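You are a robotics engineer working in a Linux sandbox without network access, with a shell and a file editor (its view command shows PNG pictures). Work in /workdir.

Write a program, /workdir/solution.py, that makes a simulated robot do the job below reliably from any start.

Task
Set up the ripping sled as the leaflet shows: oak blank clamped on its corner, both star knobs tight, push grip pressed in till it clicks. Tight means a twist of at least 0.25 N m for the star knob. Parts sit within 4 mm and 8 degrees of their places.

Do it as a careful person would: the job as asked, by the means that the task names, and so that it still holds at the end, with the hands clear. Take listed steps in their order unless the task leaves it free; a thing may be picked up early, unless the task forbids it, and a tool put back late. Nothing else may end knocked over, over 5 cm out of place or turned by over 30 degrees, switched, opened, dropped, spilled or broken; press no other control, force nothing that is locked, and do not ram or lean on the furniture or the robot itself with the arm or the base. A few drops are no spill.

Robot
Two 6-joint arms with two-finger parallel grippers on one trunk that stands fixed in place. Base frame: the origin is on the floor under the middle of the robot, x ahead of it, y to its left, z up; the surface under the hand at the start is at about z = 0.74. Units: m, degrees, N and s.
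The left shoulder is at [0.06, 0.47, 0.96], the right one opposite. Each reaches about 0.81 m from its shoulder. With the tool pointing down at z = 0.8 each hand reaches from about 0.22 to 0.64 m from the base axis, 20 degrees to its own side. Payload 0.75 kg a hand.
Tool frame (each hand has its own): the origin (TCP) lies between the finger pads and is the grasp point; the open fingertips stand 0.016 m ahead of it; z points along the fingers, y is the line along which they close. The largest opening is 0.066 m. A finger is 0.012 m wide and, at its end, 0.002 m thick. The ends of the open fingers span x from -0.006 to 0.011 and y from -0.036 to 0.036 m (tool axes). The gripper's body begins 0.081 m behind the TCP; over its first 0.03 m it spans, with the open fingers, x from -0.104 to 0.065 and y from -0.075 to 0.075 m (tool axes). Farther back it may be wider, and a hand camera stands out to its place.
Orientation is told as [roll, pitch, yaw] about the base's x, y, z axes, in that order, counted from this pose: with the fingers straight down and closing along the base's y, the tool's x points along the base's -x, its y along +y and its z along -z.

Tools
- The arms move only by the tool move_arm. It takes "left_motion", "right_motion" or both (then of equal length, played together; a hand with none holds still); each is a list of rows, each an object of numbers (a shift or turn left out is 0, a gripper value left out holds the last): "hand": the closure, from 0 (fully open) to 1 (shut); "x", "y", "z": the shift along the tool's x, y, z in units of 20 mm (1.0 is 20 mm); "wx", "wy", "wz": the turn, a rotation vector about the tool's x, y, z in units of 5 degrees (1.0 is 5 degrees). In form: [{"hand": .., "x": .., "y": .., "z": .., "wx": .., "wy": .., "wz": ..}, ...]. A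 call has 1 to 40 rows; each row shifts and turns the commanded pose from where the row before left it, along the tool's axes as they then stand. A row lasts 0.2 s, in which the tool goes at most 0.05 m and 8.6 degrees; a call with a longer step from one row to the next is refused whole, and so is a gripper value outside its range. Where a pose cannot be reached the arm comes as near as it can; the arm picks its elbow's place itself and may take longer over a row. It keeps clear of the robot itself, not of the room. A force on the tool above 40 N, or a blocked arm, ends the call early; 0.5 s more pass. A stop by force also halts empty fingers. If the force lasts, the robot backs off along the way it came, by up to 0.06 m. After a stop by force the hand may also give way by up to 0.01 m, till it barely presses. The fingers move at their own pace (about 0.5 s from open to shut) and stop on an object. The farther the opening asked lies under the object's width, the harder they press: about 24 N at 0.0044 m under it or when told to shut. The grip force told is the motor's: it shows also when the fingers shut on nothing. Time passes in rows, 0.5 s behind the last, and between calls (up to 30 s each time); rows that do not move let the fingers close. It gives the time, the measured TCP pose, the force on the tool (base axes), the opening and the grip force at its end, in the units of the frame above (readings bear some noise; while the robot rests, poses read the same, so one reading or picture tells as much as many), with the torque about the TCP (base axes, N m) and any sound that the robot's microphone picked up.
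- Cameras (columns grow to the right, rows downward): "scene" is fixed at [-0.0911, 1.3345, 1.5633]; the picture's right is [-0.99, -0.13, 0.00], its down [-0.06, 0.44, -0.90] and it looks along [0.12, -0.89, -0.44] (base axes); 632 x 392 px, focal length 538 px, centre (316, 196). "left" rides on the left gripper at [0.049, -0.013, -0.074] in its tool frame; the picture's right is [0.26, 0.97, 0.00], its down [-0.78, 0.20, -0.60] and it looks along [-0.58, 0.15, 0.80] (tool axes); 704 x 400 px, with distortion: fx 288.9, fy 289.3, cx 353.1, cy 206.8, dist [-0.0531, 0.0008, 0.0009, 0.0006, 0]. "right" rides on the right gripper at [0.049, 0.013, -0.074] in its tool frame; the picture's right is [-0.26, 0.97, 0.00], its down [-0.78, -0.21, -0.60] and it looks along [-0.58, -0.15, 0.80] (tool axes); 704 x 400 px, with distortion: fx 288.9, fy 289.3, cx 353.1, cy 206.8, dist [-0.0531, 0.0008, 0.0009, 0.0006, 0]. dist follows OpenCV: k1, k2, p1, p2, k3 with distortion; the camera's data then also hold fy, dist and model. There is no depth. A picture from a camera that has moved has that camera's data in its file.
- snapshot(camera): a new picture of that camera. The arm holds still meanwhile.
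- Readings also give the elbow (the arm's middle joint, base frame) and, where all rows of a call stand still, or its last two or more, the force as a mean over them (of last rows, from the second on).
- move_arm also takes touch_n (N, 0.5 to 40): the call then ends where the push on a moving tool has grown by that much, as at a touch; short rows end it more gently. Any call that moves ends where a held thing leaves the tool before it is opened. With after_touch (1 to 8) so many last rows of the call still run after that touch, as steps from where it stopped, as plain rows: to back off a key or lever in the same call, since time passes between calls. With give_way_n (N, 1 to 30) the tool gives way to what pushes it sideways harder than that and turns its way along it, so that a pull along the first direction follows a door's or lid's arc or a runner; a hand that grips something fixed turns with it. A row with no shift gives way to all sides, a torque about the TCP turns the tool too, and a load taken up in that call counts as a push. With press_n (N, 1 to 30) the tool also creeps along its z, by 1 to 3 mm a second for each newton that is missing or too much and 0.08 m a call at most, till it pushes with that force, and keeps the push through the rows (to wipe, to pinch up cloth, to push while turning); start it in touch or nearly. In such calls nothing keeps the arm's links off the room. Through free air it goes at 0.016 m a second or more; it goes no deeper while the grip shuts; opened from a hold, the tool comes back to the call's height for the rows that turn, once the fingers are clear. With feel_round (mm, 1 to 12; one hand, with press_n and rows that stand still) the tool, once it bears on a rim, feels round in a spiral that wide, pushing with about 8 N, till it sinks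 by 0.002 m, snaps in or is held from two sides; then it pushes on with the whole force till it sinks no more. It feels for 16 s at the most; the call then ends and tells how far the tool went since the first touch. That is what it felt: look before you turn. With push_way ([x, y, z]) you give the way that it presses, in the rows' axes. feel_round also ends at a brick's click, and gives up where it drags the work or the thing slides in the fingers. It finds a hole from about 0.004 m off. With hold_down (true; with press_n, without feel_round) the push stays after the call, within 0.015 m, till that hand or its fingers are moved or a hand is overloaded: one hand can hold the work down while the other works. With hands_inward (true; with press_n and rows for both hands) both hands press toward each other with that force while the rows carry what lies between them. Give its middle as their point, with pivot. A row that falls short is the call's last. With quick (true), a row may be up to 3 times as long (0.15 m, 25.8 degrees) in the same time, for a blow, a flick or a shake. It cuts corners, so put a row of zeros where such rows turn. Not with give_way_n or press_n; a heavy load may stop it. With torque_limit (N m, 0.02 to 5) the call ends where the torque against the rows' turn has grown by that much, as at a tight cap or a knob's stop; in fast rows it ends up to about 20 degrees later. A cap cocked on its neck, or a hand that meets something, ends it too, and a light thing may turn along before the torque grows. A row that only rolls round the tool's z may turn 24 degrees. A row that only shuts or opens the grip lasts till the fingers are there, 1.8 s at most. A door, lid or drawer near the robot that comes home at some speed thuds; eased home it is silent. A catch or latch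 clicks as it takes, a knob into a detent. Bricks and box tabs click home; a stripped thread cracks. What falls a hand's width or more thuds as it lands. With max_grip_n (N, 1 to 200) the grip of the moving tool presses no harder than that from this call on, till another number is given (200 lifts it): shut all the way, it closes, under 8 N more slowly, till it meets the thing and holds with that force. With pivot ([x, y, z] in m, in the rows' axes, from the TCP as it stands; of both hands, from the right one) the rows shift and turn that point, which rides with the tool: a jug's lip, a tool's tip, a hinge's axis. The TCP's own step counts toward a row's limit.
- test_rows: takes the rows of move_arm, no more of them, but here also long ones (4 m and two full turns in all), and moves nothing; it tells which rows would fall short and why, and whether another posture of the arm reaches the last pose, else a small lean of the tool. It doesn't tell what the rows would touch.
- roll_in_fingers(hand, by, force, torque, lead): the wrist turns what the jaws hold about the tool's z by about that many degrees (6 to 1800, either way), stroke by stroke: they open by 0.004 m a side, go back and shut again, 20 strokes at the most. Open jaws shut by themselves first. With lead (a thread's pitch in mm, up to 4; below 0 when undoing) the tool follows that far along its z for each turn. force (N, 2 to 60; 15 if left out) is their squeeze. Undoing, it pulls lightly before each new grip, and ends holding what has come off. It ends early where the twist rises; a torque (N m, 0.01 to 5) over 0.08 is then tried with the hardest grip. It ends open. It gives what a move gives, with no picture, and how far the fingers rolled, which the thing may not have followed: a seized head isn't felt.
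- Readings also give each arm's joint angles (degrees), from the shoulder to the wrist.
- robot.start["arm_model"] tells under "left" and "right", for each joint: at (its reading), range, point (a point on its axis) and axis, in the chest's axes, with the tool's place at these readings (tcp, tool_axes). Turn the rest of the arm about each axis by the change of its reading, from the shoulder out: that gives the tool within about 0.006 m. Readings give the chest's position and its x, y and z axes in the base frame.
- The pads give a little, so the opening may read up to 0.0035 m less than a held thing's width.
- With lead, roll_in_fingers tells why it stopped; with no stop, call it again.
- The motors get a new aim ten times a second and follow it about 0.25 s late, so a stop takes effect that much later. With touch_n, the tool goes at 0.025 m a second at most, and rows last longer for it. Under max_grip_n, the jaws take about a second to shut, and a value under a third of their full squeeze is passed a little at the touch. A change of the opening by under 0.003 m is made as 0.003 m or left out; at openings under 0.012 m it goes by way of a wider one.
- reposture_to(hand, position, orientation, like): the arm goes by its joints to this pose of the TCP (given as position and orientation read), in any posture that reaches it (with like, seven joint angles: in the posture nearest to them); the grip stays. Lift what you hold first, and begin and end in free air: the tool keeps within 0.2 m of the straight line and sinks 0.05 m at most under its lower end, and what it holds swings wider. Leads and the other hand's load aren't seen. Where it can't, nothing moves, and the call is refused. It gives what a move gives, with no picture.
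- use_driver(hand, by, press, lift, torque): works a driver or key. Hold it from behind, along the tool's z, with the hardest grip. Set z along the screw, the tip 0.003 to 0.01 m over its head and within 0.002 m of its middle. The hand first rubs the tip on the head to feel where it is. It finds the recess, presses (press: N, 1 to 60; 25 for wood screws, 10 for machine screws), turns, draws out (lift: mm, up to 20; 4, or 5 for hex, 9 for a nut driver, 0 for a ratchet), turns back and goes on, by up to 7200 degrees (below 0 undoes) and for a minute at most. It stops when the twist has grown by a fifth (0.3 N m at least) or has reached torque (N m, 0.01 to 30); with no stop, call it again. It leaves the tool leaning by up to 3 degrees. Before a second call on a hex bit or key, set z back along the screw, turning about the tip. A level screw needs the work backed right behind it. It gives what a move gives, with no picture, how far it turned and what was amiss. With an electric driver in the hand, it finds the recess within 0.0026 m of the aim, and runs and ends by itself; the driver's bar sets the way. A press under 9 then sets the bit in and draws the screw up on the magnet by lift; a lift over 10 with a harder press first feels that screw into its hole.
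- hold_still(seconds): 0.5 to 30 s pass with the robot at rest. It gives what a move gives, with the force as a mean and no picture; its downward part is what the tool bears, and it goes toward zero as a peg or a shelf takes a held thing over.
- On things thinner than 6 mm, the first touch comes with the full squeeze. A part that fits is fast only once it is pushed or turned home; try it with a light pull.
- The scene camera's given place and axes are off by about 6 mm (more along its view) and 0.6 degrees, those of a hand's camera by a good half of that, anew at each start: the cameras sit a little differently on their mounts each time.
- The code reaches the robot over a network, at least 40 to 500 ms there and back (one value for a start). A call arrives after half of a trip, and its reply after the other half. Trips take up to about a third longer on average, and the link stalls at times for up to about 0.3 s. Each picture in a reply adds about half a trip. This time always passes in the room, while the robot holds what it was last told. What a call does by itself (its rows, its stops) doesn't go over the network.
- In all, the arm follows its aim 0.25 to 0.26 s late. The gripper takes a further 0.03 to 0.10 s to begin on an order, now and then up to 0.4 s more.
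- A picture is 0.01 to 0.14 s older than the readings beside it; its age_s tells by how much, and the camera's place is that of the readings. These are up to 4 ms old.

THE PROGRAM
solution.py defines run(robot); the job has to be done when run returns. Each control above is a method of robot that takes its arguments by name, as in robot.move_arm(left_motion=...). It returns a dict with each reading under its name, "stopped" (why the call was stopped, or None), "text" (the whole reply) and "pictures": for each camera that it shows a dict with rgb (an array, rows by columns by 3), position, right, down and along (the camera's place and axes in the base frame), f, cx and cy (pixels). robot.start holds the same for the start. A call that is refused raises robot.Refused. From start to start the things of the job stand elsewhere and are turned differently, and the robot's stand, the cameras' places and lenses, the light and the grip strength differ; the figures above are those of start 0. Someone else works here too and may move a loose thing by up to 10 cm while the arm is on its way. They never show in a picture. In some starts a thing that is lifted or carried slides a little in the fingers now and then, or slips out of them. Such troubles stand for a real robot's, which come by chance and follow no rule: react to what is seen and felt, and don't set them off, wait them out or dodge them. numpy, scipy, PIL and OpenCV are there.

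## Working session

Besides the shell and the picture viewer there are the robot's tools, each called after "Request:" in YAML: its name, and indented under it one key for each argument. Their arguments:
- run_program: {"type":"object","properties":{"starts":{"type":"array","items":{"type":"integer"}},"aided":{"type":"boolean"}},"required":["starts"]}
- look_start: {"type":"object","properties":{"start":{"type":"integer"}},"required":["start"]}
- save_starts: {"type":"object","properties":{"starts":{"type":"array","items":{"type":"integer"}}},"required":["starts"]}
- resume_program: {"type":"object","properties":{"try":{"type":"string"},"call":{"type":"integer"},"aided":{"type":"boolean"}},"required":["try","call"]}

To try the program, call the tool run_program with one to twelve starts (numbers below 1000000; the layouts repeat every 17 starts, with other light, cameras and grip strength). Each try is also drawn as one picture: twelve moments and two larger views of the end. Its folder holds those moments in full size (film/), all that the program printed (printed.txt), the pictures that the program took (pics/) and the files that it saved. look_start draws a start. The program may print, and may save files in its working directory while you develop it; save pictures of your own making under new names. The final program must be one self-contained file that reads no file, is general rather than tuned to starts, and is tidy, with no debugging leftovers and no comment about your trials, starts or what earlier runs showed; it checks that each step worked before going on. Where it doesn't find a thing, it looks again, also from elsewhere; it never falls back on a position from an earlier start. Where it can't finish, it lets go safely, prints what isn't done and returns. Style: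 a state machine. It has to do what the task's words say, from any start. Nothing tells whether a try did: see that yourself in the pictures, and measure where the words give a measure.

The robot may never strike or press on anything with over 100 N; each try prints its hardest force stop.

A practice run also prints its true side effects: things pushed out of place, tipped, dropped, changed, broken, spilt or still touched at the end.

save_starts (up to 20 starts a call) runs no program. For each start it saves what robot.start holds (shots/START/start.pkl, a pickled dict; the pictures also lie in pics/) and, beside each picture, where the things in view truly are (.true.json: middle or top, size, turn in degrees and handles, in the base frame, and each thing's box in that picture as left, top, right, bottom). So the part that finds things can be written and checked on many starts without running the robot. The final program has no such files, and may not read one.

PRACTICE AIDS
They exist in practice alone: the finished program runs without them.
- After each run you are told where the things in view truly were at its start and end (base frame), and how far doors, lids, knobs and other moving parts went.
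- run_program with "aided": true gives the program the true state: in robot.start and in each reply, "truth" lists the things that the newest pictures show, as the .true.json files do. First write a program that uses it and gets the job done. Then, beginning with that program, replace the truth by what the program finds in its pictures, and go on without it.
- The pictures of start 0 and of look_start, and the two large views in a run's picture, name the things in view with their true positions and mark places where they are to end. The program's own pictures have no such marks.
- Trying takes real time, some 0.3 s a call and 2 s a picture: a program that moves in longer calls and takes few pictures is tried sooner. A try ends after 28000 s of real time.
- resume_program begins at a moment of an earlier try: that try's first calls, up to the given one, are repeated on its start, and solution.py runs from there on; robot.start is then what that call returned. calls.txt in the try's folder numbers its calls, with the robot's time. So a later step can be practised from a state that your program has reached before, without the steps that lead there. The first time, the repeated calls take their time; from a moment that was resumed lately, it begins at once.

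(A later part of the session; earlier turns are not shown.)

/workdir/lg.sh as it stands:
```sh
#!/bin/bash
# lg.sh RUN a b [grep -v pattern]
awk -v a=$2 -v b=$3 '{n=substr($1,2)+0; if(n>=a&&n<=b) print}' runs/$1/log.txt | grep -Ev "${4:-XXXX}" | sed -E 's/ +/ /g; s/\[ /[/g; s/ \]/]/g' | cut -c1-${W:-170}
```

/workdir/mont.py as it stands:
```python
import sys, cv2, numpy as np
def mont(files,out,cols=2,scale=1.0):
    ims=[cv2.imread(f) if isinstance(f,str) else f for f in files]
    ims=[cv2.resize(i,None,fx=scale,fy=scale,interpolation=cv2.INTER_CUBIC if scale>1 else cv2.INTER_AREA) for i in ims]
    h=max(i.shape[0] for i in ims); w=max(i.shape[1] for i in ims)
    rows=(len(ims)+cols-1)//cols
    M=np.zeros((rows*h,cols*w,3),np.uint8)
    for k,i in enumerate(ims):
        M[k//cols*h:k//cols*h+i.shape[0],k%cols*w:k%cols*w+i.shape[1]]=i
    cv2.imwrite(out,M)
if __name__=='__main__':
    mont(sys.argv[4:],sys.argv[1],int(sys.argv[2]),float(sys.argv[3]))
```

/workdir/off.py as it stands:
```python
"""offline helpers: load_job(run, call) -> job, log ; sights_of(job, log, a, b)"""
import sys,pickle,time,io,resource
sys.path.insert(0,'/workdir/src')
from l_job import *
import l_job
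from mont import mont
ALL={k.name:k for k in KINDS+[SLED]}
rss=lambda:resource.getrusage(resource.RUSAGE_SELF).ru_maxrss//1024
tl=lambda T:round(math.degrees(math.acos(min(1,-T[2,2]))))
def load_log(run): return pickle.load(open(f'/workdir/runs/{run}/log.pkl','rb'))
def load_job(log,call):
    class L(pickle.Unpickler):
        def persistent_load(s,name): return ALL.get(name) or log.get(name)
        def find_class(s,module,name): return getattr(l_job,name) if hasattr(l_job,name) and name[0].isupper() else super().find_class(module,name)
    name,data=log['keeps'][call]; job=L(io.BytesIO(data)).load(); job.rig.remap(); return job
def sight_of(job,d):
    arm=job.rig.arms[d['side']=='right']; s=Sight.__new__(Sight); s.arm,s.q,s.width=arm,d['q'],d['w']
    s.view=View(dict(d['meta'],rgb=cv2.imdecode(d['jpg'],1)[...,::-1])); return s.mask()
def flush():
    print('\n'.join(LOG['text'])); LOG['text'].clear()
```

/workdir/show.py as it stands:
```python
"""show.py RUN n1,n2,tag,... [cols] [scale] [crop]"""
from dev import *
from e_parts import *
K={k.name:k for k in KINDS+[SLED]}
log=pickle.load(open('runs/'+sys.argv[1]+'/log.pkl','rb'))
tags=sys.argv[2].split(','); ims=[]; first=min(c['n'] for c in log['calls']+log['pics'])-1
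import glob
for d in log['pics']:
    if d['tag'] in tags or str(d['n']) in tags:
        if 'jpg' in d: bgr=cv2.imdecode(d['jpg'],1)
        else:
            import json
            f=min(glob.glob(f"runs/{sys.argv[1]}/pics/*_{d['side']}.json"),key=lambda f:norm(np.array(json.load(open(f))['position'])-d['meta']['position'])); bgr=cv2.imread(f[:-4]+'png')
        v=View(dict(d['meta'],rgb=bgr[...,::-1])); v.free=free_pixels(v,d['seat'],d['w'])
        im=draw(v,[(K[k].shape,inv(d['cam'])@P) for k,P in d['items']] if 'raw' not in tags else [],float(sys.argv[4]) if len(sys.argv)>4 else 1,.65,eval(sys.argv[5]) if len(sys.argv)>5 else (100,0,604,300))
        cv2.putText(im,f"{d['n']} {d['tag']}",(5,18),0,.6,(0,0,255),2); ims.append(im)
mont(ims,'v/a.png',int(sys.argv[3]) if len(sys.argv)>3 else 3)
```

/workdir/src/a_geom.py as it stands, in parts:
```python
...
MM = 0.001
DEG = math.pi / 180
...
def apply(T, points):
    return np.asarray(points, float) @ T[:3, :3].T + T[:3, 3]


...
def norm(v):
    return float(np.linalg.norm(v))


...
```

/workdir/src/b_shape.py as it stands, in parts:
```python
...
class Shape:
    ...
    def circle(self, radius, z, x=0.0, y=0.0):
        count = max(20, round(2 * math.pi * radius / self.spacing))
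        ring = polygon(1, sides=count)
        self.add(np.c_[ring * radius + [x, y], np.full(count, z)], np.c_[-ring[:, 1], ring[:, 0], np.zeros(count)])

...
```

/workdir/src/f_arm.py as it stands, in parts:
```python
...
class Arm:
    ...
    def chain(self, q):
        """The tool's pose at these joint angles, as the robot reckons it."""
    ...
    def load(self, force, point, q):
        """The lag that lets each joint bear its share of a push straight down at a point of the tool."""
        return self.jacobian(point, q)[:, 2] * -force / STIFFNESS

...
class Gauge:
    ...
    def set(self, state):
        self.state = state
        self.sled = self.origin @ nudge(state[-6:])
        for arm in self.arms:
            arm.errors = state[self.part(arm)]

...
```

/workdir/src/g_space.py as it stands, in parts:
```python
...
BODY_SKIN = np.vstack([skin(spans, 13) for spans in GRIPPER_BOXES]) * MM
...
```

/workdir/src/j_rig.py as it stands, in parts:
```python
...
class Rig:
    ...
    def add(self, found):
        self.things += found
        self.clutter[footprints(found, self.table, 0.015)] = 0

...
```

View /workdir/v/a.png

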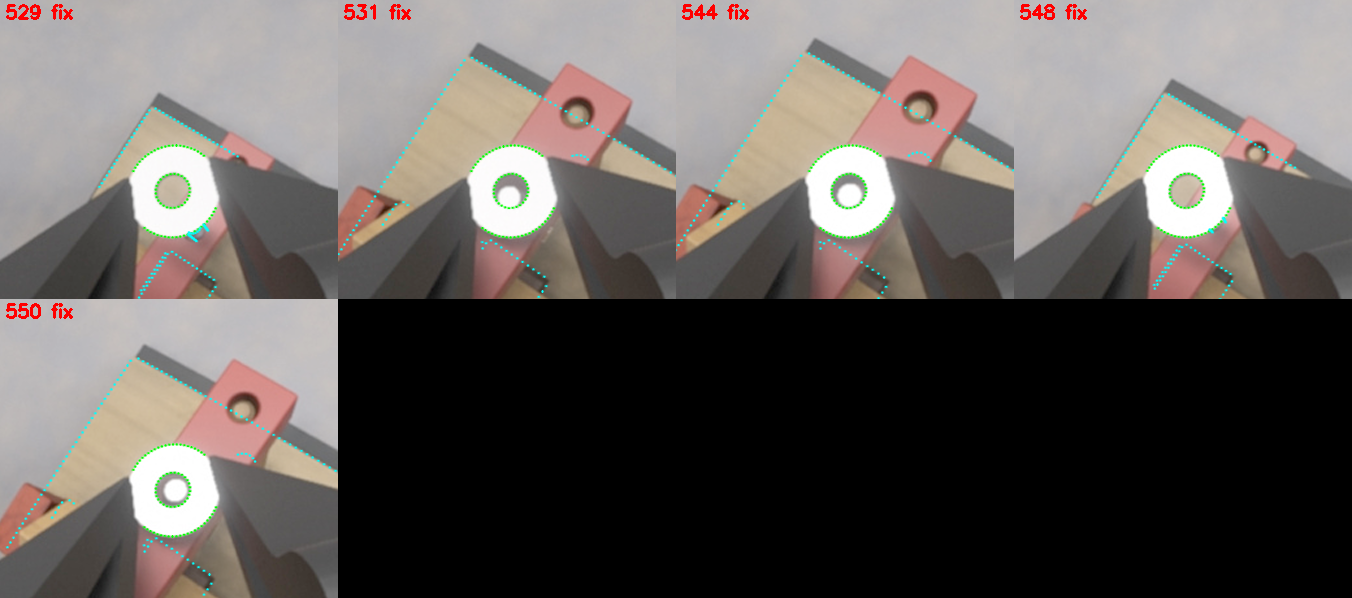

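```bash
cd /workdir && cat > t19.py <<'E'
from off import *
log=load_log(sys.argv[1]); a,b=map(int,sys.argv[2:4])
for c in log['calls']:
    if a<=c['n']<=b:
        r=c['reply']; s=c['side']
        print(c['n'],c['tag'],s[0],'aim',c['aim']/DEG,'q',c['q']/DEG,'pos',c['pose'][:3,3]/MM,'F',np.array(r[s+'_wrist_force']),r.get('stopped') or '', {k:v for k,v in r.items() if k not in ('stopped','clock') and not k.startswith(('left','right','chest'))} or '')
E
./py t19.py 022_start131 500 512 | sed -E 's/ +/ /g' | cut -c1-260; ./py t19.py 022_start133 115 125 | sed -E 's/ +/ /g' | cut -c1-260; grep -E "^ *(50[2-6]|12[0-3])\b" runs/022_start131/calls.txt | cut -c1-400 | tail -5; ./lg.sh 022_start131 495 497
```

```text
500 move l aim [ 80.7 66.4 42.4 -46. 35.9 65.6] q [ 78.6 64.9 43.5 -34. 38.6 55.9] pos [ 264.3 -198.5 792. ] F [-0.7 3.1 0.7] 
501 follow l aim [ 81.2 67.4 41.8 -46.6 35.3 66.3] q [ 78.1 64.9 42.9 -27.7 40.3 50.8] pos [ 259.2 -194. 786. ] F [-0.8 5. 0.9] 
503 follow l aim [ 81.2 69.8 40.5 -47.7 34.5 67.6] q [ 77.3 65.1 42.7 -25.2 40.1 49.3] pos [ 263.5 -192.1 782.6] F [-0.5 -0.8 1.3] 
504 step l aim [ 79. 68. 40.8 -27.8 37.5 52.2] q [ 75.4 65.1 41.2 -10.2 47. 38.8] pos [ 251.6 -175.7 771.3] F [-1.3 3.9 0.3] 
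505 step l aim [ 77.7 66.8 43.1 -12.8 44.4 41.6] q [74.2 64.8 41.8 -2.9 52.7 34.5] pos [ 241.7 -156.8 761.9] F [ 2.1 -3.8 4.2] 
506 step l aim [76.9 66.2 44.4 -5.6 50.1 37.4] q [74.3 64.8 41.7 -2.8 53. 34.5] pos [ 241.1 -156.4 761.9] F [ 2. -6.8 3.4] 
507 step l aim [76.9 66.3 44.3 -5.4 50.5 37.4] q [74.2 64.7 41.9 -2.7 53. 34.5] pos [ 241.1 -155.8 761.8] F [ 1.5 -5.7 2.3] 
508 step l aim [76.8 66.2 44.5 -5.3 50.4 37.4] q [74.1 64.7 41.8 -2.2 53.7 34.1] pos [ 240.4 -154. 761.8] F [-0.1 0.3 1.6] 
509 step l aim [76.7 66.2 44.4 -4.8 51.2 37. ] q [74.1 64.6 41.8 -2.1 54.6 34.1] pos [ 239.4 -151.6 761.4] F [-1.3 1.5 1.9] 
510 step l aim [76.8 67.6 40.3 -4.7 52. 37. ] q [74.1 66.8 36.2 -1.8 57.1 34.2] pos [ 241.7 -161.4 768.5] F [-2.6 8. 0.7] 
511 grip l aim [76.8 67.6 40.3 -4.7 52. 37. ] q [74.1 66.9 36.2 -1.8 57.1 34.2] pos [ 241.8 -161.4 768.1] F [-1.2 6.3 0.6] 
512 sync l aim [74.1 65.6 35.8 -1.8 57. 34.2] q [74.1 66.9 36.2 -1.8 57. 34. ] pos [ 241.9 -161.4 768. ] F [ 0.2 -2.1 -0.3] 
115 follow l aim [17.2 32.3 99.1 -4.8 82.6 -3.9] q [17.4 34. 99.4 -4.8 82.1 -3.6] pos [364.9 389.9 808.2] F [ 1.7 -0.9 -2.8] 
116 move l aim [ 78.6 28.7 118.8 -78.9 53.4 140.8] q [ 78.5 29. 119.2 -78.5 53.2 140.6] pos [293.3 126. 819.4] F [-0.6 1.9 0.8] 
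118 follow l aim [ 77.5 35.4 117.7 -82.8 49. 147.4] q [ 78. 35. 118.7 -82.1 49.8 146.5] pos [291.4 126.3 778. ] F [-0.4 1.8 2. ] 
119 step l aim [ 77.3 36.5 117.5 -83.5 48.8 148.5] q [ 78. 35. 118.6 -82.1 49.8 146.6] pos [291.6 126. 777.9] F [-0.9 1.8 1.2] {'the left wrist leant on something, up to 5 N': ''}
120 step l aim [ 77.2 37.4 117.2 -83.5 48.8 148.5] q [ 78. 35. 118.6 -82.1 49.8 146.5] pos [291.6 125.8 777.9] F [-1. 1.9 1.2] 
121 step l aim [ 77.2 37.4 117. -83.4 48.8 148.4] q [ 78. 35.1 118.4 -82.1 49.9 146.7] pos [291.9 124.7 778.1] F [-1.2 2. 1.6] 
122 follow l aim [ 77.3 36.1 117.1 -83.2 49.3 148. ] q [ 77.9 34.3 118.3 -81.6 49.8 145.6] pos [292.7 123.4 782.7] F [-0.3 -0.3 -1.8] 
123 bear l aim [ 77.9 34.5 118.4 -80.9 49.4 145.6] q [ 78. 33.2 119.1 -80.1 49.8 144.4] pos [290.1 128.3 786.3] F [ 0.6 -2.7 -2.9] 
124 sync l aim [ 78. 32.3 118.7 -80.1 50.1 144.4] q [ 78. 33.2 119.2 -79.9 49.9 144.1] pos [290.1 129.3 786.1] F [ 0.3 -0.7 -0.2] 
125 follow l aim [ 78. 26.3 119.7 -76.1 51.3 138.2] q [ 78. 27.9 119.8 -76.3 50.9 138.7] pos [289.8 128.9 816.8] F [ 0.2 -2.2 -2.3] 
502 770.0 s snapshot
503 772.5 s move_arm
504 774.1 s move_arm
505 775.2 s move_arm
506 776.0 s move_arm
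[495] sled 0.72 308 [-0.2 0.3 0.1 0. 0. -0.]
[495] SEATED? washer 0.96 94 [-0.1 0.5 0. -0. 0. 0.] free 0.97 [-0.2 0.6 0.4 -0.1 0.6 -0.]
[495] TICK t 752
[495] DONE washer
[495] CHOOSE t 752
[495] PLAN washer [262.7 -214.1 753.3] left tilt 50 > 48 pad [0. 0. 3.] cost 7.67 to [446.9 144.3 826.6]
[495] FETCH t 752
```

```bash
cd /workdir && cat > t20.py <<'E'
from off import *
import glob
for run in sorted(sum([glob.glob(f'runs/{r}_start*') for r in sys.argv[1:]],[])):
    try: log=load_log(run[5:])
    except Exception: continue
    for c in log['calls']:
        r=c['reply']; s=c['side']
        extra={k:v for k,v in r.items() if k not in ('stopped','clock','heard') and not k.startswith(('left','right','chest'))}
        dev=np.abs(c['aim']-c['q']+c['sag']).max()/DEG
        if extra or dev>4: print(run[5:],c['n'],c['tag'],s[0],'q',(c['q']/DEG).round(),'dev',round(dev),'pos',(c['pose'][:3,3]/MM).round(),tl(c['pose']),list(extra)[:2] or '')
E
./py t20.py 020 021 022 | sed -E 's/ +/ /g' | cut -c1-230 | head -70; cat start0/pics/000_scene.json | head -40 | tr -d '\n '
```

```text
020_start2 599 follow r q [34. 32. 84. 1. 65. 77.] dev 1 pos [ 453. -199. 856.] 0 ['stopped in row 6 (right hand)']
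020_start2 768 follow r q [46. 53. 45. 1. 83. 67.] dev 1 pos [453. -58. 855.] 0 ['stopped in row 6 (right hand)']
020_start7 161 feel r q [ 42. 51. 63. 4. 67. -133.] dev 1 pos [458. -96. 778.] 0 ['the right tool went since the first touch', 'stopped in row 3 (right hand)']
020_start7 166 move r q [ 34. 70. 25. 27. 112. -133.] dev 13 pos [ 438. -111. 817.] 34 
020_start7 168 move r q [32. 31. 98. 50. 63. 56.] dev 11 pos [ 354. -124. 839.] 39 
020_start7 170 move r q [ 74. 37. 95. -59. 68. -43.] dev 9 pos [336. -75. 844.] 55 
020_start7 172 move r q [ 53. 29. 94. -7. 52. 158.] dev 14 pos [ 359. -102. 833.] 11 
020_start7 174 follow r q [ 51. 35. 94. -6. 45. 157.] dev 14 pos [ 370. -105. 781.] 10 
020_start7 175 settle r q [ 53. 36. 93. -16. 46. 169.] dev 15 pos [ 379. -106. 781.] 15 
020_start7 329 feel r q [ 57. 62. 48. -54. 66. -78.] dev 1 pos [516. -22. 824.] 53 ['the right tool went since the first touch']
020_start7 465 feel l q [ 65. 55. 63. -49. 54. 2.] dev 1 pos [423. -28. 798.] 44 ['the left tool went since the first touch']
020_start7 601 feel l q [ 64. 65. 42. -46. 68. -8.] dev 1 pos [452. -30. 803.] 46 ['the left tool went since the first touch', 'stopped in row 3 (left hand)']
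020_start7 739 feel l q [ 55. 43. 87. -82. 13. -154.] dev 3 pos [454. -16. 811.] 49 ['the left tool went since the first touch']
020_start9 80 feel l q [ 56. 60. 47. -18. 62. -116.] dev 1 pos [448. -3. 775.] 18 ['the left tool went since the first touch', 'stopped in row 3 (left hand)']
020_start9 404 feel r q [ 60. 42. 87. -63. 47. 11.] dev 3 pos [446. -77. 809.] 45 ['the right tool went since the first touch']
020_start9 432 feel r q [ 61. 38. 95. -68. 38. 23.] dev 1 pos [422. -72. 805.] 44 ['the right tool went since the first touch']
020_start9 572 feel r q [ 57. 39. 95. -72. 31. 22.] dev 1 pos [447. -71. 800.] 44 ['the right tool went since the first touch', 'stopped in row 3 (right hand)']
020_start9 866 follow r q [37. 46. 58. -2. 76. 81.] dev 1 pos [ 503. -149. 855.] 0 ['stopped in row 6 (right hand)']
021_start105 178 feel l q [ 47. 60. 45. -10. 66. -132.] dev 1 pos [502. 56. 781.] 12 ['the left tool went since the first touch', 'stopped in row 3 (left hand)']
021_start105 706 follow r q [ 37. 43. 63. -11. 59. 38.] dev 1 pos [ 549. -145. 862.] 18 ['stopped in row 5 (right hand)']
021_start105 737 follow r q [ 38. 44. 61. -14. 62. 47.] dev 1 pos [ 549. -145. 862.] 18 ['stopped in row 7 (right hand)']
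021_start105 780 follow r q [ 38. 45. 60. -16. 64. 54.] dev 1 pos [ 548. -146. 862.] 18 ['stopped in row 7 (right hand)']
021_start105 846 follow r q [ 38. 43. 63. -14. 61. 48.] dev 1 pos [ 544. -147. 858.] 18 ['stopped in row 6 (right hand)']
021_start105 931 follow r q [ 39. 48. 55. -19. 71. 74.] dev 1 pos [ 543. -148. 856.] 18 ['stopped in row 10 (right hand)']
021_start106 259 feel r q [ 56. 58. 61. -60. 33. -95.] dev 1 pos [518. 17. 784.] 49 ['the right tool went since the first touch', 'stopped in row 3 (right hand)']
021_start106 809 follow r q [ 50. 43. 68. -27. 48. 54.] dev 1 pos [500. -51. 858.] 30 ['stopped in row 6 (right hand)']
021_start110 88 feel l q [ 42. 51. 63. 3. 67. -137.] dev 1 pos [457. 101. 779.] 0 ['the left tool went since the first touch', 'stopped in row 3 (left hand)']
021_start110 442 feel l q [40. 51. 53. -1. 72. 42.] dev 1 pos [505. 102. 832.] 6 ['the left tool went since the first touch', 'stopped in row 3 (left hand)']
021_start112 88 feel l q [43. 50. 65. 1. 63. 47.] dev 1 pos [461. 100. 778.] 2 ['the left tool went since the first touch', 'stopped in row 3 (left hand)']
021_start112 804 follow r q [ 49. 41. 75. -31. 37. 45.] dev 1 pos [503. -43. 857.] 36 ['stopped in row 5 (right hand)']
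021_start112 833 follow r q [ 37. 42. 72. 32. 42. -62.] dev 1 pos [502. -43. 859.] 36 ['stopped in row 7 (right hand)']
021_start112 873 follow r q [ 51. 41. 75. -36. 40. 57.] dev 1 pos [498. -47. 857.] 37 ['stopped in row 7 (right hand)']
021_start112 911 follow r q [ 49. 39. 80. -30. 36. 46.] dev 1 pos [487. -52. 848.] 34 ['stopped in row 4 (right hand)']
021_start112 957 follow r q [ 52. 45. 67. -36. 48. 61.] dev 1 pos [505. -39. 855.] 36 ['stopped in row 7 (right hand)']
021_start112 998 follow r q [ 46. 40. 77. -17. 30. 20.] dev 1 pos [509. -40. 855.] 36 ['stopped in row 3 (right hand)']
021_start112 1091 follow l q [ 44. 46. 58. -15. 66. 68.] dev 1 pos [511. 103. 863.] 18 ['stopped in row 7 (left hand)']
021_start112 1233 follow l q [ 34. 47. 58. 18. 66. -58.] dev 1 pos [514. 102. 857.] 18 ['stopped in row 11 (left hand)']
022_start127 286 feel r q [ 55. 62. 54. -54. 39. -100.] dev 1 pos [526. 28. 791.] 47 ['the right tool went since the first touch', 'stopped in row 3 (right hand)']
022_start127 542 feel l q [ 62. 60. 44. -39. 64. -101.] dev 1 pos [459. -39. 834.] 41 ['the left tool went since the first touch', 'stopped in row 3 (left hand)']
022_start127 854 follow r q [ 53. 44. 69. -40. 48. 72.] dev 1 pos [502. -42. 861.] 37 ['stopped in row 7 (right hand)']
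022_start127 1207 follow l q [ 46. 51. 49. -16. 80. 88.] dev 1 pos [499. 102. 858.] 18 ['stopped in row 2 (left hand)']
022_start127 1260 follow l q [ 45. 50. 52. -16. 77. 87.] dev 1 pos [498. 104. 858.] 18 ['stopped in row 3 (left hand)']
022_start131 113 feel l q [ 53. 60. 45. -0. 74. -126.] dev 1 pos [401. 5. 778.] 1 ['the left tool went since the first touch', 'stopped in row 3 (left hand)']
022_start131 147 feel l q [ 38. 32. 100. -2. 46. 40.] dev 1 pos [409. 204. 784.] 2 ['the left tool went since the first touch', 'stopped in row 3 (left hand)']
022_start131 500 move l q [ 79. 65. 43. -34. 39. 56.] dev 12 pos [ 264. -198. 792.] 42 
022_start131 501 follow l q [ 78. 65. 43. -28. 40. 51.] dev 19 pos [ 259. -194. 786.] 38 
022_start131 503 follow l q [ 77. 65. 43. -25. 40. 49.] dev 23 pos [ 263. -192. 783.] 37 
022_start131 504 step l q [ 75. 65. 41. -10. 47. 39.] dev 18 pos [ 252. -176. 771.] 27 
022_start131 505 step l q [74. 65. 42. -3. 53. 35.] dev 10 pos [ 242. -157. 762.] 20 
022_start131 510 step l q [74. 67. 36. -2. 57. 34.] dev 5 pos [ 242. -161. 769.] 19 
022_start131 511 grip l q [74. 67. 36. -2. 57. 34.] dev 5 pos [ 242. -161. 768.] 19 
022_start131 709 follow l q [ 41. 35. 77. 0. 67. -82.] dev 1 pos [438. 142. 857.] 0 ['stopped in row 6 (left hand)']
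022_start131 938 follow l q [ 44. 46. 61. 22. 59. -63.] dev 1 pos [441. 10. 858.] 24 ['stopped in row 9 (left hand)']
022_start131 982 follow l q [50. 39. 73. 1. 44. -1.] dev 1 pos [436. 13. 859.] 23 ['stopped in row 12 (left hand)']
022_start132 401 feel r q [ 49. 62. 40. -16. 58. -145.] dev 3 pos [526. -8. 797.] 24 ['the right tool went since the first touch']
022_start132 423 feel r q [ 50. 63. 38. -17. 61. -144.] dev 2 pos [526. -8. 797.] 23 ['the right tool went since the first touch']
022_start132 446 feel r q [ 49. 68. 29. -16. 67. -148.] dev 7 pos [527. -7. 795.] 21 ['the right tool went since the first touch']
022_start132 881 follow r q [36. 41. 65. -1. 72. 77.] dev 1 pos [ 495. -157. 859.] 1 ['stopped in row 5 (right hand)']
022_start133 70 follow l q [ 13. 6. 137. -1. 36. 75.] dev 1 pos [327. 411. 814.] 1 ['stopped in row 7 (left hand)']
022_start133 119 step l q [ 78. 35. 119. -82. 50. 147.] dev 2 pos [292. 126. 778.] 51 ['the left wrist leant on something, up to 5 N']
022_start133 467 feel l q [43. 47. 57. -4. 71. 45.] dev 1 pos [480. 95. 843.] 4 ['the left tool went since the first touch', 'stopped in row 3 (left hand)']
022_start133 841 follow r q [ 50. 43. 68. -26. 46. 54.] dev 1 pos [500. -46. 857.] 31 ['stopped in row 6 (right hand)']
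022_start134 73 follow l q [ 29. 55. 49. -0. 74. -70.] dev 1 pos [559. 188. 814.] 0 ['stopped in row 6 (left hand)']
022_start134 74 sync l q [ 29. 55. 49. -0. 74. -70.] dev 1 pos [560. 188. 814.] 1 ['stopped (left hand)']
022_start134 1193 feel l q [43. 51. 62. -3. 66. 47.] dev 1 pos [461. 102. 785.] 2 ['the left tool went since the first touch', 'stopped in row 3 (left hand)']
022_start134 1223 feel r q [25. 37. 98. 53. 40. 79.] dev 1 pos [ 453. -167. 781.] 33 ['the right tool went since the first touch', 'stopped in row 3 (right hand)']
022_start134 1436 feel l q [ 48. 57. 43. -9. 71. -130.] dev 1 pos [491. 42. 828.] 11 ['the left tool went since the first touch', 'stopped in row 3 (left hand)']
022_start134 1542 move r q [ 24. 25. 97. 18. 63. -13.] dev 1 pos [ 419. -253. 852.] 14 ['stopped in row 11 (right hand)']
022_start134 2469 follow l q [58. 53. 58. -0. 68. 30.] dev 1 pos [350. 0. 785.] 1 ['stopped in row 6 (left hand)']
022_start135 177 feel l q [ 38. 43. 78. 2. 59. -138.] dev 1 pos [455. 155. 784.] 1 ['the left tool went since the first touch', 'stopped in row 3 (left hand)']
{"position":[-0.0911,1.3345,1.5633],"right":[-0.991,-0.1342,0.0],"down":[-0.0594,0.4387,-0.8967],"along":[0.1203,-0.8886,-0.4427],"f":538.5,"cx":316.0,"cy":196.0,"age_s":0.102}
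```

View /workdir/start0/pics/000_scene.png

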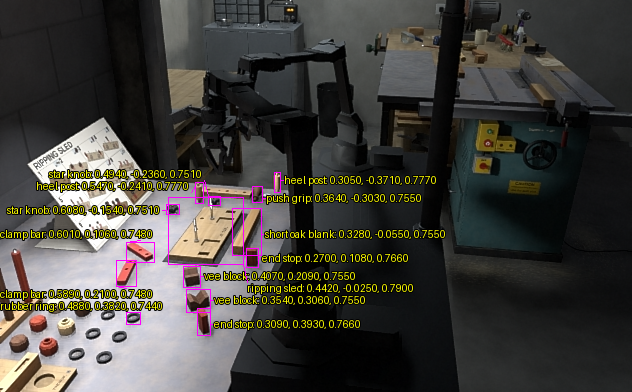

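```bash
cd /workdir && cat > t21.py <<'E'
import cv2,json,numpy as np,pickle
ims=[]
for n in (3,8):
    S=pickle.load(open(f'shots/{n}/start.pkl','rb')); p=S['pictures']['scene']; im=np.uint8(255*(np.asarray(p['rgb'])[...,::-1]/255.)**.45); im=cv2.resize(im,None,fx=2,fy=2)
    R=np.array([p['right'],p['down'],p['along']])
    def px(P): c=R@(np.array(P)-p['position']); return tuple(np.int32(2*(c[:2]/c[2]*p['f']+[p['cx'],p['cy']])).tolist())
    for x,col in ((.12,(0,255,0)),(.16,(0,255,255)),(.2,(0,0,255))):
        for y in np.arange(-.7,.71,.05): cv2.circle(im,px((x,y,.833)),2,col,-1)
    for y in (-.47,.47):
        for z in np.arange(.74,.97,.02): cv2.circle(im,px((.06,y,z)),2,(255,0,255),-1)
    ims.append(im[200:,300:1100]); print(S['arm_model']['left']['point'][:3],S['chest position'])
cv2.imwrite('v/a.png',np.hstack(ims))
E
./py t21.py
```

```text
[[0.06, 0.47, -0.048], [0.06, 0.47, 0.0], [0.06, 0.47, 0.0]] [-0.0, 0.0001, 0.96]
[[0.06, 0.47, -0.048], [0.06, 0.47, 0.0], [0.06, 0.47, 0.0]] [-0.0, 0.0001, 0.9599]
```

View /workdir/v/a.png

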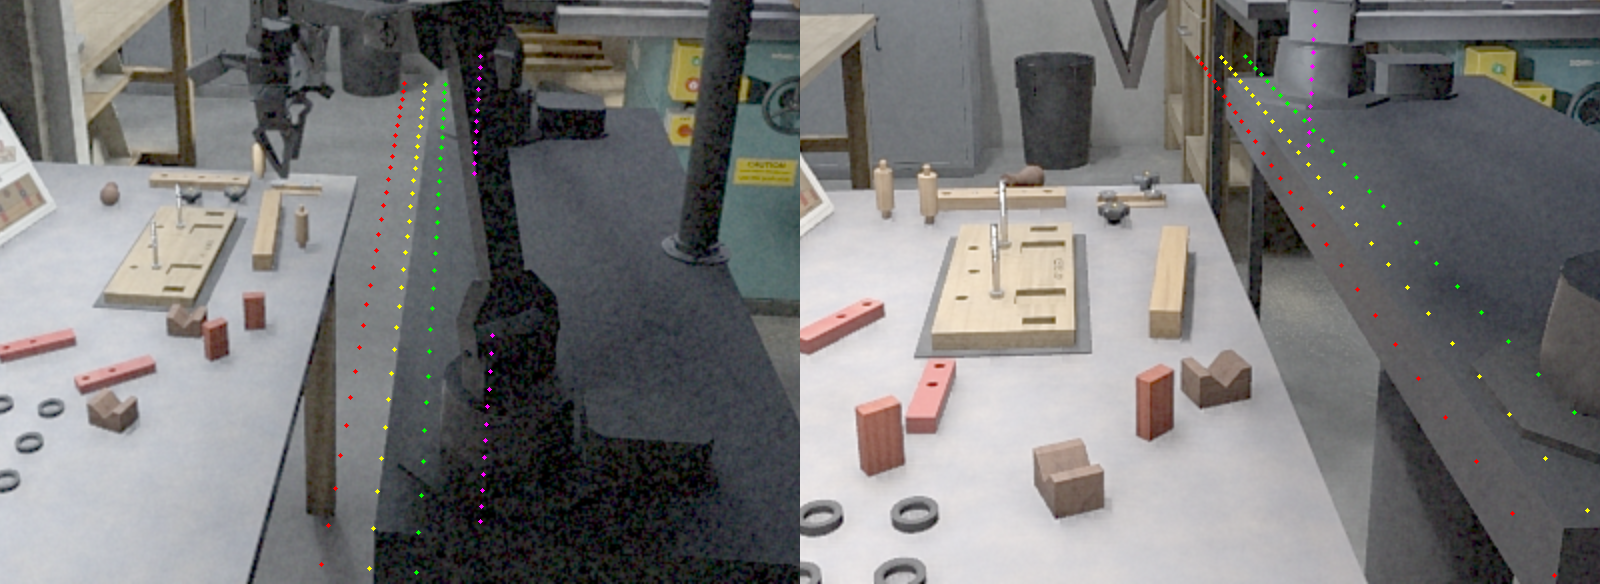

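```bash
cd /workdir && cat > t22.py <<'E'
from off import *
import glob
out=[]
for run in sorted(sum([glob.glob(f'runs/{r}_start*') for r in sys.argv[1:]],[])):
    try: log=load_log(run[5:]); job=load_job(log,sorted(log['keeps'])[1])
    except Exception as e: continue
    seen=set()
    for c in log['calls']:
        arm=job.rig.arms[c['side']=='right']
        d=lambda P:np.linalg.norm(np.maximum(P[...,[0,2]]-[.16,.833],0),axis=-1)
        T=arm.chain(c['aim']+c['sag']); P=apply(T,BODY_SKIN); k=d(P).argmin(); w=d(apply(T,[0,0,-.2]))
        dev=np.abs(c['aim']-c['q']+c['sag']).max()/DEG
        key=(round(d(P).min()/.005),round(w/.005))
        if (d(P).min()<.045 or w<.1) and key not in seen: seen.add(key); out.append((d(P).min(),f"{run[5:]} {c['n']} {c['tag']} body {d(P).min()/MM:.0f} at {BODY_SKIN[k]/MM} wrist {w/MM:.0f} dev {dev:.0f} {[k for k in c['reply'] if 'leant' in k]}"))
for _,l in sorted(out)[:32]: print(l)
E
./py t22.py 021 022 | sed -E 's/ +/ /g'
```

```text
021_start106 189 follow body 0 at [-106. 24. -150.] wrist 110 dev 1 []
021_start106 190 follow body 0 at [-106. 24. -150.] wrist 106 dev 1 []
021_start106 192 bear body 0 at [-106. 24. -150.] wrist 98 dev 1 []
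022_start131 500 move body 0 at [ 12.5 -75. -81. ] wrist 80 dev 12 []
022_start131 501 follow body 0 at [ 0. -75. -81.] wrist 73 dev 19 []
022_start131 503 follow body 0 at [-12.5 -75. -94.5] wrist 55 dev 23 []
022_start131 510 step body 0 at [ 0. -75. -94.5] wrist 87 dev 5 []
022_start133 119 step body 0 at [ 30. 19.2 -148.1] wrist 56 dev 2 ['the left wrist leant on something, up to 5 N']
022_start133 120 step body 0 at [ 30. -32. -148.1] wrist 52 dev 3 []
022_start132 239 follow body 3 at [-106. -24. -150.] wrist 116 dev 1 []
022_start133 122 follow body 3 at [ 30. 32. -148.1] wrist 60 dev 3 []
022_start132 241 follow body 4 at [-106. -24. -150.] wrist 103 dev 1 []
022_start133 118 follow body 6 at [ 30. 32. -148.1] wrist 63 dev 1 []
022_start131 512 sync body 7 at [ 66. -30. -84.] wrist 137 dev 0 []
022_start133 124 sync body 9 at [ 66. -30. -100.] wrist 80 dev 0 []
022_start133 125 follow body 9 at [ 66. -30. -100.] wrist 114 dev 1 []
022_start133 116 move body 11 at [ 66. -30. -100.] wrist 102 dev 1 []
022_start131 515 sync body 15 at [ 66. -30. -68.] wrist 164 dev 0 []
022_start132 238 move body 17 at [-106. -24. -137.] wrist 142 dev 1 []
022_start135 110 bear body 21 at [ 66. 30. -100.] wrist 80 dev 1 []
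022_start135 106 follow body 22 at [ 66. 30. -100.] wrist 96 dev 1 []
022_start135 109 follow body 23 at [ 66. 30. -100.] wrist 84 dev 1 []
022_start135 107 step body 23 at [ 66. 30. -100.] wrist 98 dev 1 []
022_start135 108 follow body 23 at [ 66. 30. -100.] wrist 90 dev 1 []
022_start135 111 sync body 24 at [ 66. 30. -100.] wrist 96 dev 0 []
021_start106 195 follow body 24 at [-106. 24. -124.] wrist 151 dev 1 []
022_start132 243 follow body 25 at [-106. -24. -124.] wrist 153 dev 1 []
022_start135 113 follow body 26 at [ 66. 30. -100.] wrist 135 dev 1 []
021_start106 187 move body 29 at [-106. 24. -124.] wrist 158 dev 1 []
022_start132 511 bear body 29 at [-106. -24. -150.] wrist 114 dev 1 []
022_start131 514 follow body 29 at [ 66. -30. -68.] wrist 177 dev 2 []
022_start132 512 follow body 29 at [-106. -24. -150.] wrist 112 dev 2 []
```

```bash
cd /workdir && W=150 ./lg.sh 022_start134 2455 2720 "sled |roamed" | head -50; ./py show.py 022_start134 2474,2475,2476,2477,2478,2479,2480,2481,2482,raw 2 1 "(0,0,704,400)"
```

```text
[2457] askew 0.95 0.95 [-0.5 -0.1 -0.2 0.2 1.1 -0.]
[2457] locate washer 0.95 104 [-0.5 -0.1 -0.1 0. 0. -0.]
[2460] askew 0.84 0.85 [0. 0.1 -0.1 -0. 0.4 -0.]
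[2460] locate washer 0.84 208 [0.1 0.1 -0.1 0. 0. -0.]
[2463] settled [-0.7 -0.6 0. -0.2 0.1 -0.] 2
[2465] grip 21.60 of 24.00 tool moved [-0.5 0.8 0.2 -0.1 -0.1 -0.1]
[2466] CARRY t 3792
[2468] behold washer 0.80 76 [-0.2 0. 0.1 0.1 -1.1 0.] [0.8, 0.8, 0.72, 0.73]
[2468] SET_DOWN t 3793
[2469] TROUBLE stopped in row 6 (left hand): the held thing left the tool; the commanded pose is now the measured one
[2469] RECOVER t 3796
[2471] CHOOSE t 3798
[2471] SEEK t 3798
[2478] found washer 0.62 [377.3 -302.1 753.8] lying 1
[2478] CHOOSE t 3807
[2478] PLAN washer [377.3 -302.1 753.8] right tilt 19 > 48 pad [-0. 0. 3.] cost 4.72 to [496.8 42.8 827.1]
[2478] FETCH t 3807
[2482] askew 0.00 0.25 [8.4 -1.3 5.2 -0.7 1.9 -0.3]
[2482] locate washer 0.25 90 [8.4 -1.3 5.2 -0.7 1.9 -0.3]
[2482] TROUBLE the washer isn't where it was
[2482] RECOVER t 3818
[2484] CHOOSE t 3820
[2484] SEEK t 3820
[2495] found washer 0.55 [454.4 -306.8 739.] lying 0
[2495] CHOOSE t 3845
[2495] TROUBLE the washer isn't where it was
[2495] RECOVER t 3845
[2497] CHOOSE t 3851
[2497] SEEK t 3851
[2545] TROUBLE a washer isn't to be found
[2545] RECOVER t 3936
[2547] CHOOSE t 3939
[2547] SEEK t 3939
[2595] TROUBLE a washer isn't to be found
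[2595] RECOVER t 4021
[2597] CHOOSE t 4024
[2597] SEEK t 4024
[2609] found washer 0.49 [379.4 -298.7 754.5] lying 0
[2609] CHOOSE t 4051
[2609] PLAN washer [379.4 -298.7 754.5] right tilt 23 > 36 pad [0. 0. 3.] cost 2.17 to [496.8 42.8 827.1]
[2609] FETCH t 4051
[2613] askew 0.00 0.18 [0.5 -5.6 -0.8 0.9 -0.7 0.1]
[2613] locate washer 0.18 92 [0.5 -5.6 -0.8 0.9 -0.7 0.1]
[2613] TROUBLE the washer isn't where it was
[2613] RECOVER t 4061
[2615] CHOOSE t 4063
[2615] SEEK t 4063
[2662] TROUBLE a washer isn't to be found
[2662] RECOVER t 4147
[2664] CHOOSE t 4150
```

View /workdir/v/a.png

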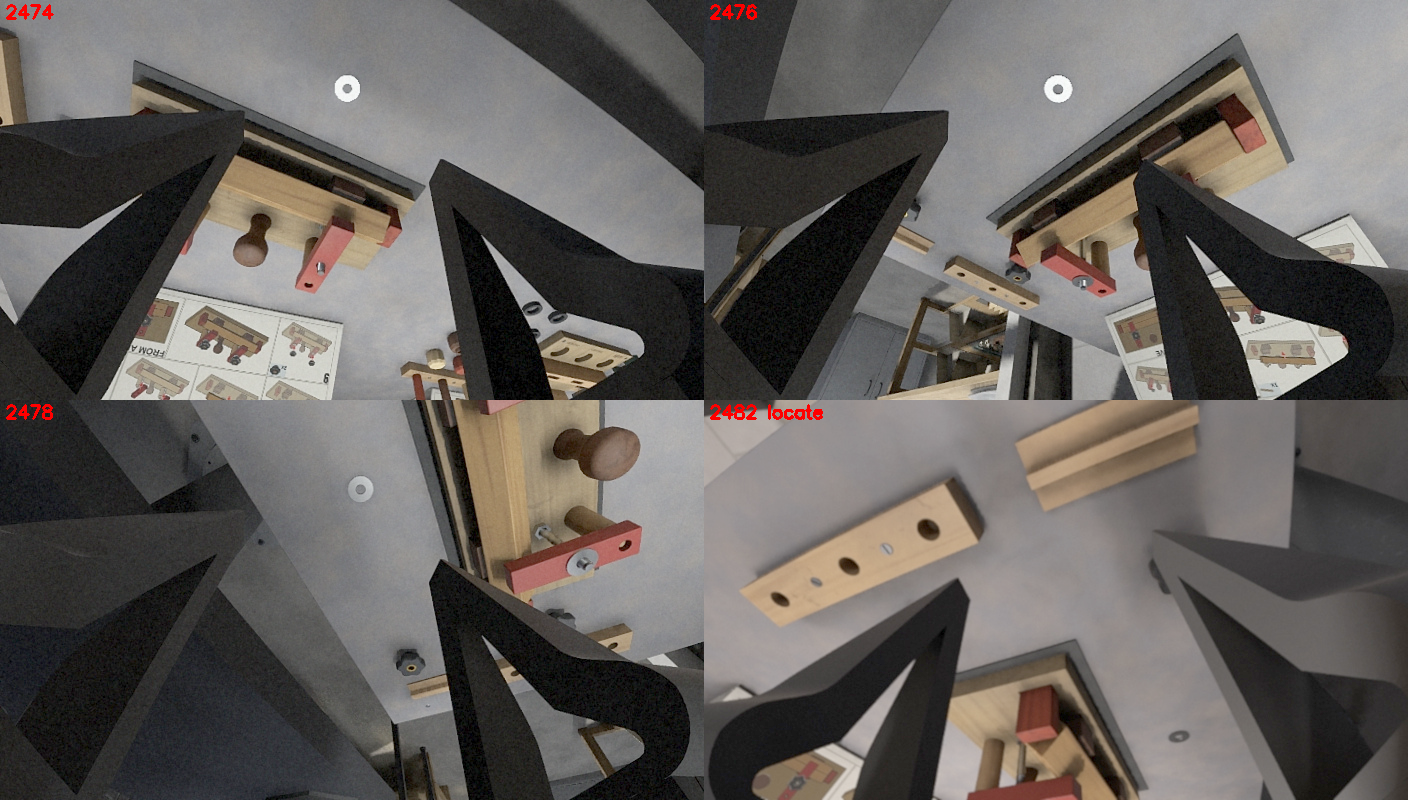

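```bash
cd /workdir && W=150 ./lg.sh 022_start132 262 312 "sled |roamed|lower" | grep -E "PLAN|grip|set down"; ./py show.py 022_start132 292,295,306,309 2 1.5 "(160,0,560,260)"; cat src/a_geom.py | grep -E "^def |^[A-Z]+ =" 
```

```text
[264] PLAN push grip [651.3 -235.8 756.2] right tilt 15 ~ 1 pad [0. 0. 29.] cost 6.55 to [436.8 -284.9 750.1]
[267] locate push grip 0.77 184 [0. -0.6 -0.4 1. -0. -0.1]
[270] locate push grip 0.68 410 [-0.5 0.1 0. -0.1 0. 0.]
[279] grip 17.40 of 18.80 tool moved [0.5 -2.3 -1.9 0.2 0.3 0.2]
[282] behold push grip 0.65 154 [0.4 0.2 -0.5 -0. -0.7 -0.8] [0.65, 0.65, 0.65, 0.44]
[286] set down [-0.9 -0.5 -0.8 -0. 0.4 -0.1]
[289] PLAN push grip [401. -274.6 754.8] right tilt 41 > 42 pad [-0. 0. 29.] cost 3.83 to [531.7 -72.5 748.2]
[292] locate push grip 0.76 189 [0.2 -0.9 0.1 0.8 -0.2 -0.1]
[295] locate push grip 0.71 376 [0.3 0.1 -0.1 -0.1 -0. 0.]
[298] grip 25.10 of 18.80 tool moved [0.3 0.8 0.5 -0.3 0.2 0.1]
[301] TROUBLE the fingers missed the push grip
[303] PLAN push grip [401.2 -273.5 754.5] right tilt 35 > 48 pad [-0. 0. 61.] cost 4.80 to [531.7 -72.5 748.2]
[306] locate push grip 0.80 191 [0.6 0.3 -0.3 -0.5 0.1 0.1]
[309] locate push grip 0.77 268 [0.2 0. 0.1 -0. -0.1 -0.]
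[311] grip 32.80 of 34.80 tool moved [1.3 0.3 -0.5 -0.1 -0.1 -0.2]
MM = 0.001
DEG = math.pi / 180
UP = np.array([0.0, 0.0, 1.0])
def rot(vector):
def rot_x(a):
def rot_y(a):
def rot_z(a):
def rotvec(R):
def frame(R=None, p=(0, 0, 0)):
def shift(x=0.0, y=0.0, z=0.0):
def inv(T):
def apply(T, points):
def nudge(step):
def gap(A, B):
def skew(v):
def adjoint(T):
def spread(*sigmas):
def norm(v):
def unit(v):
def wrap(a, period=2 * math.pi):
def heading(v):
def circle(count):
```

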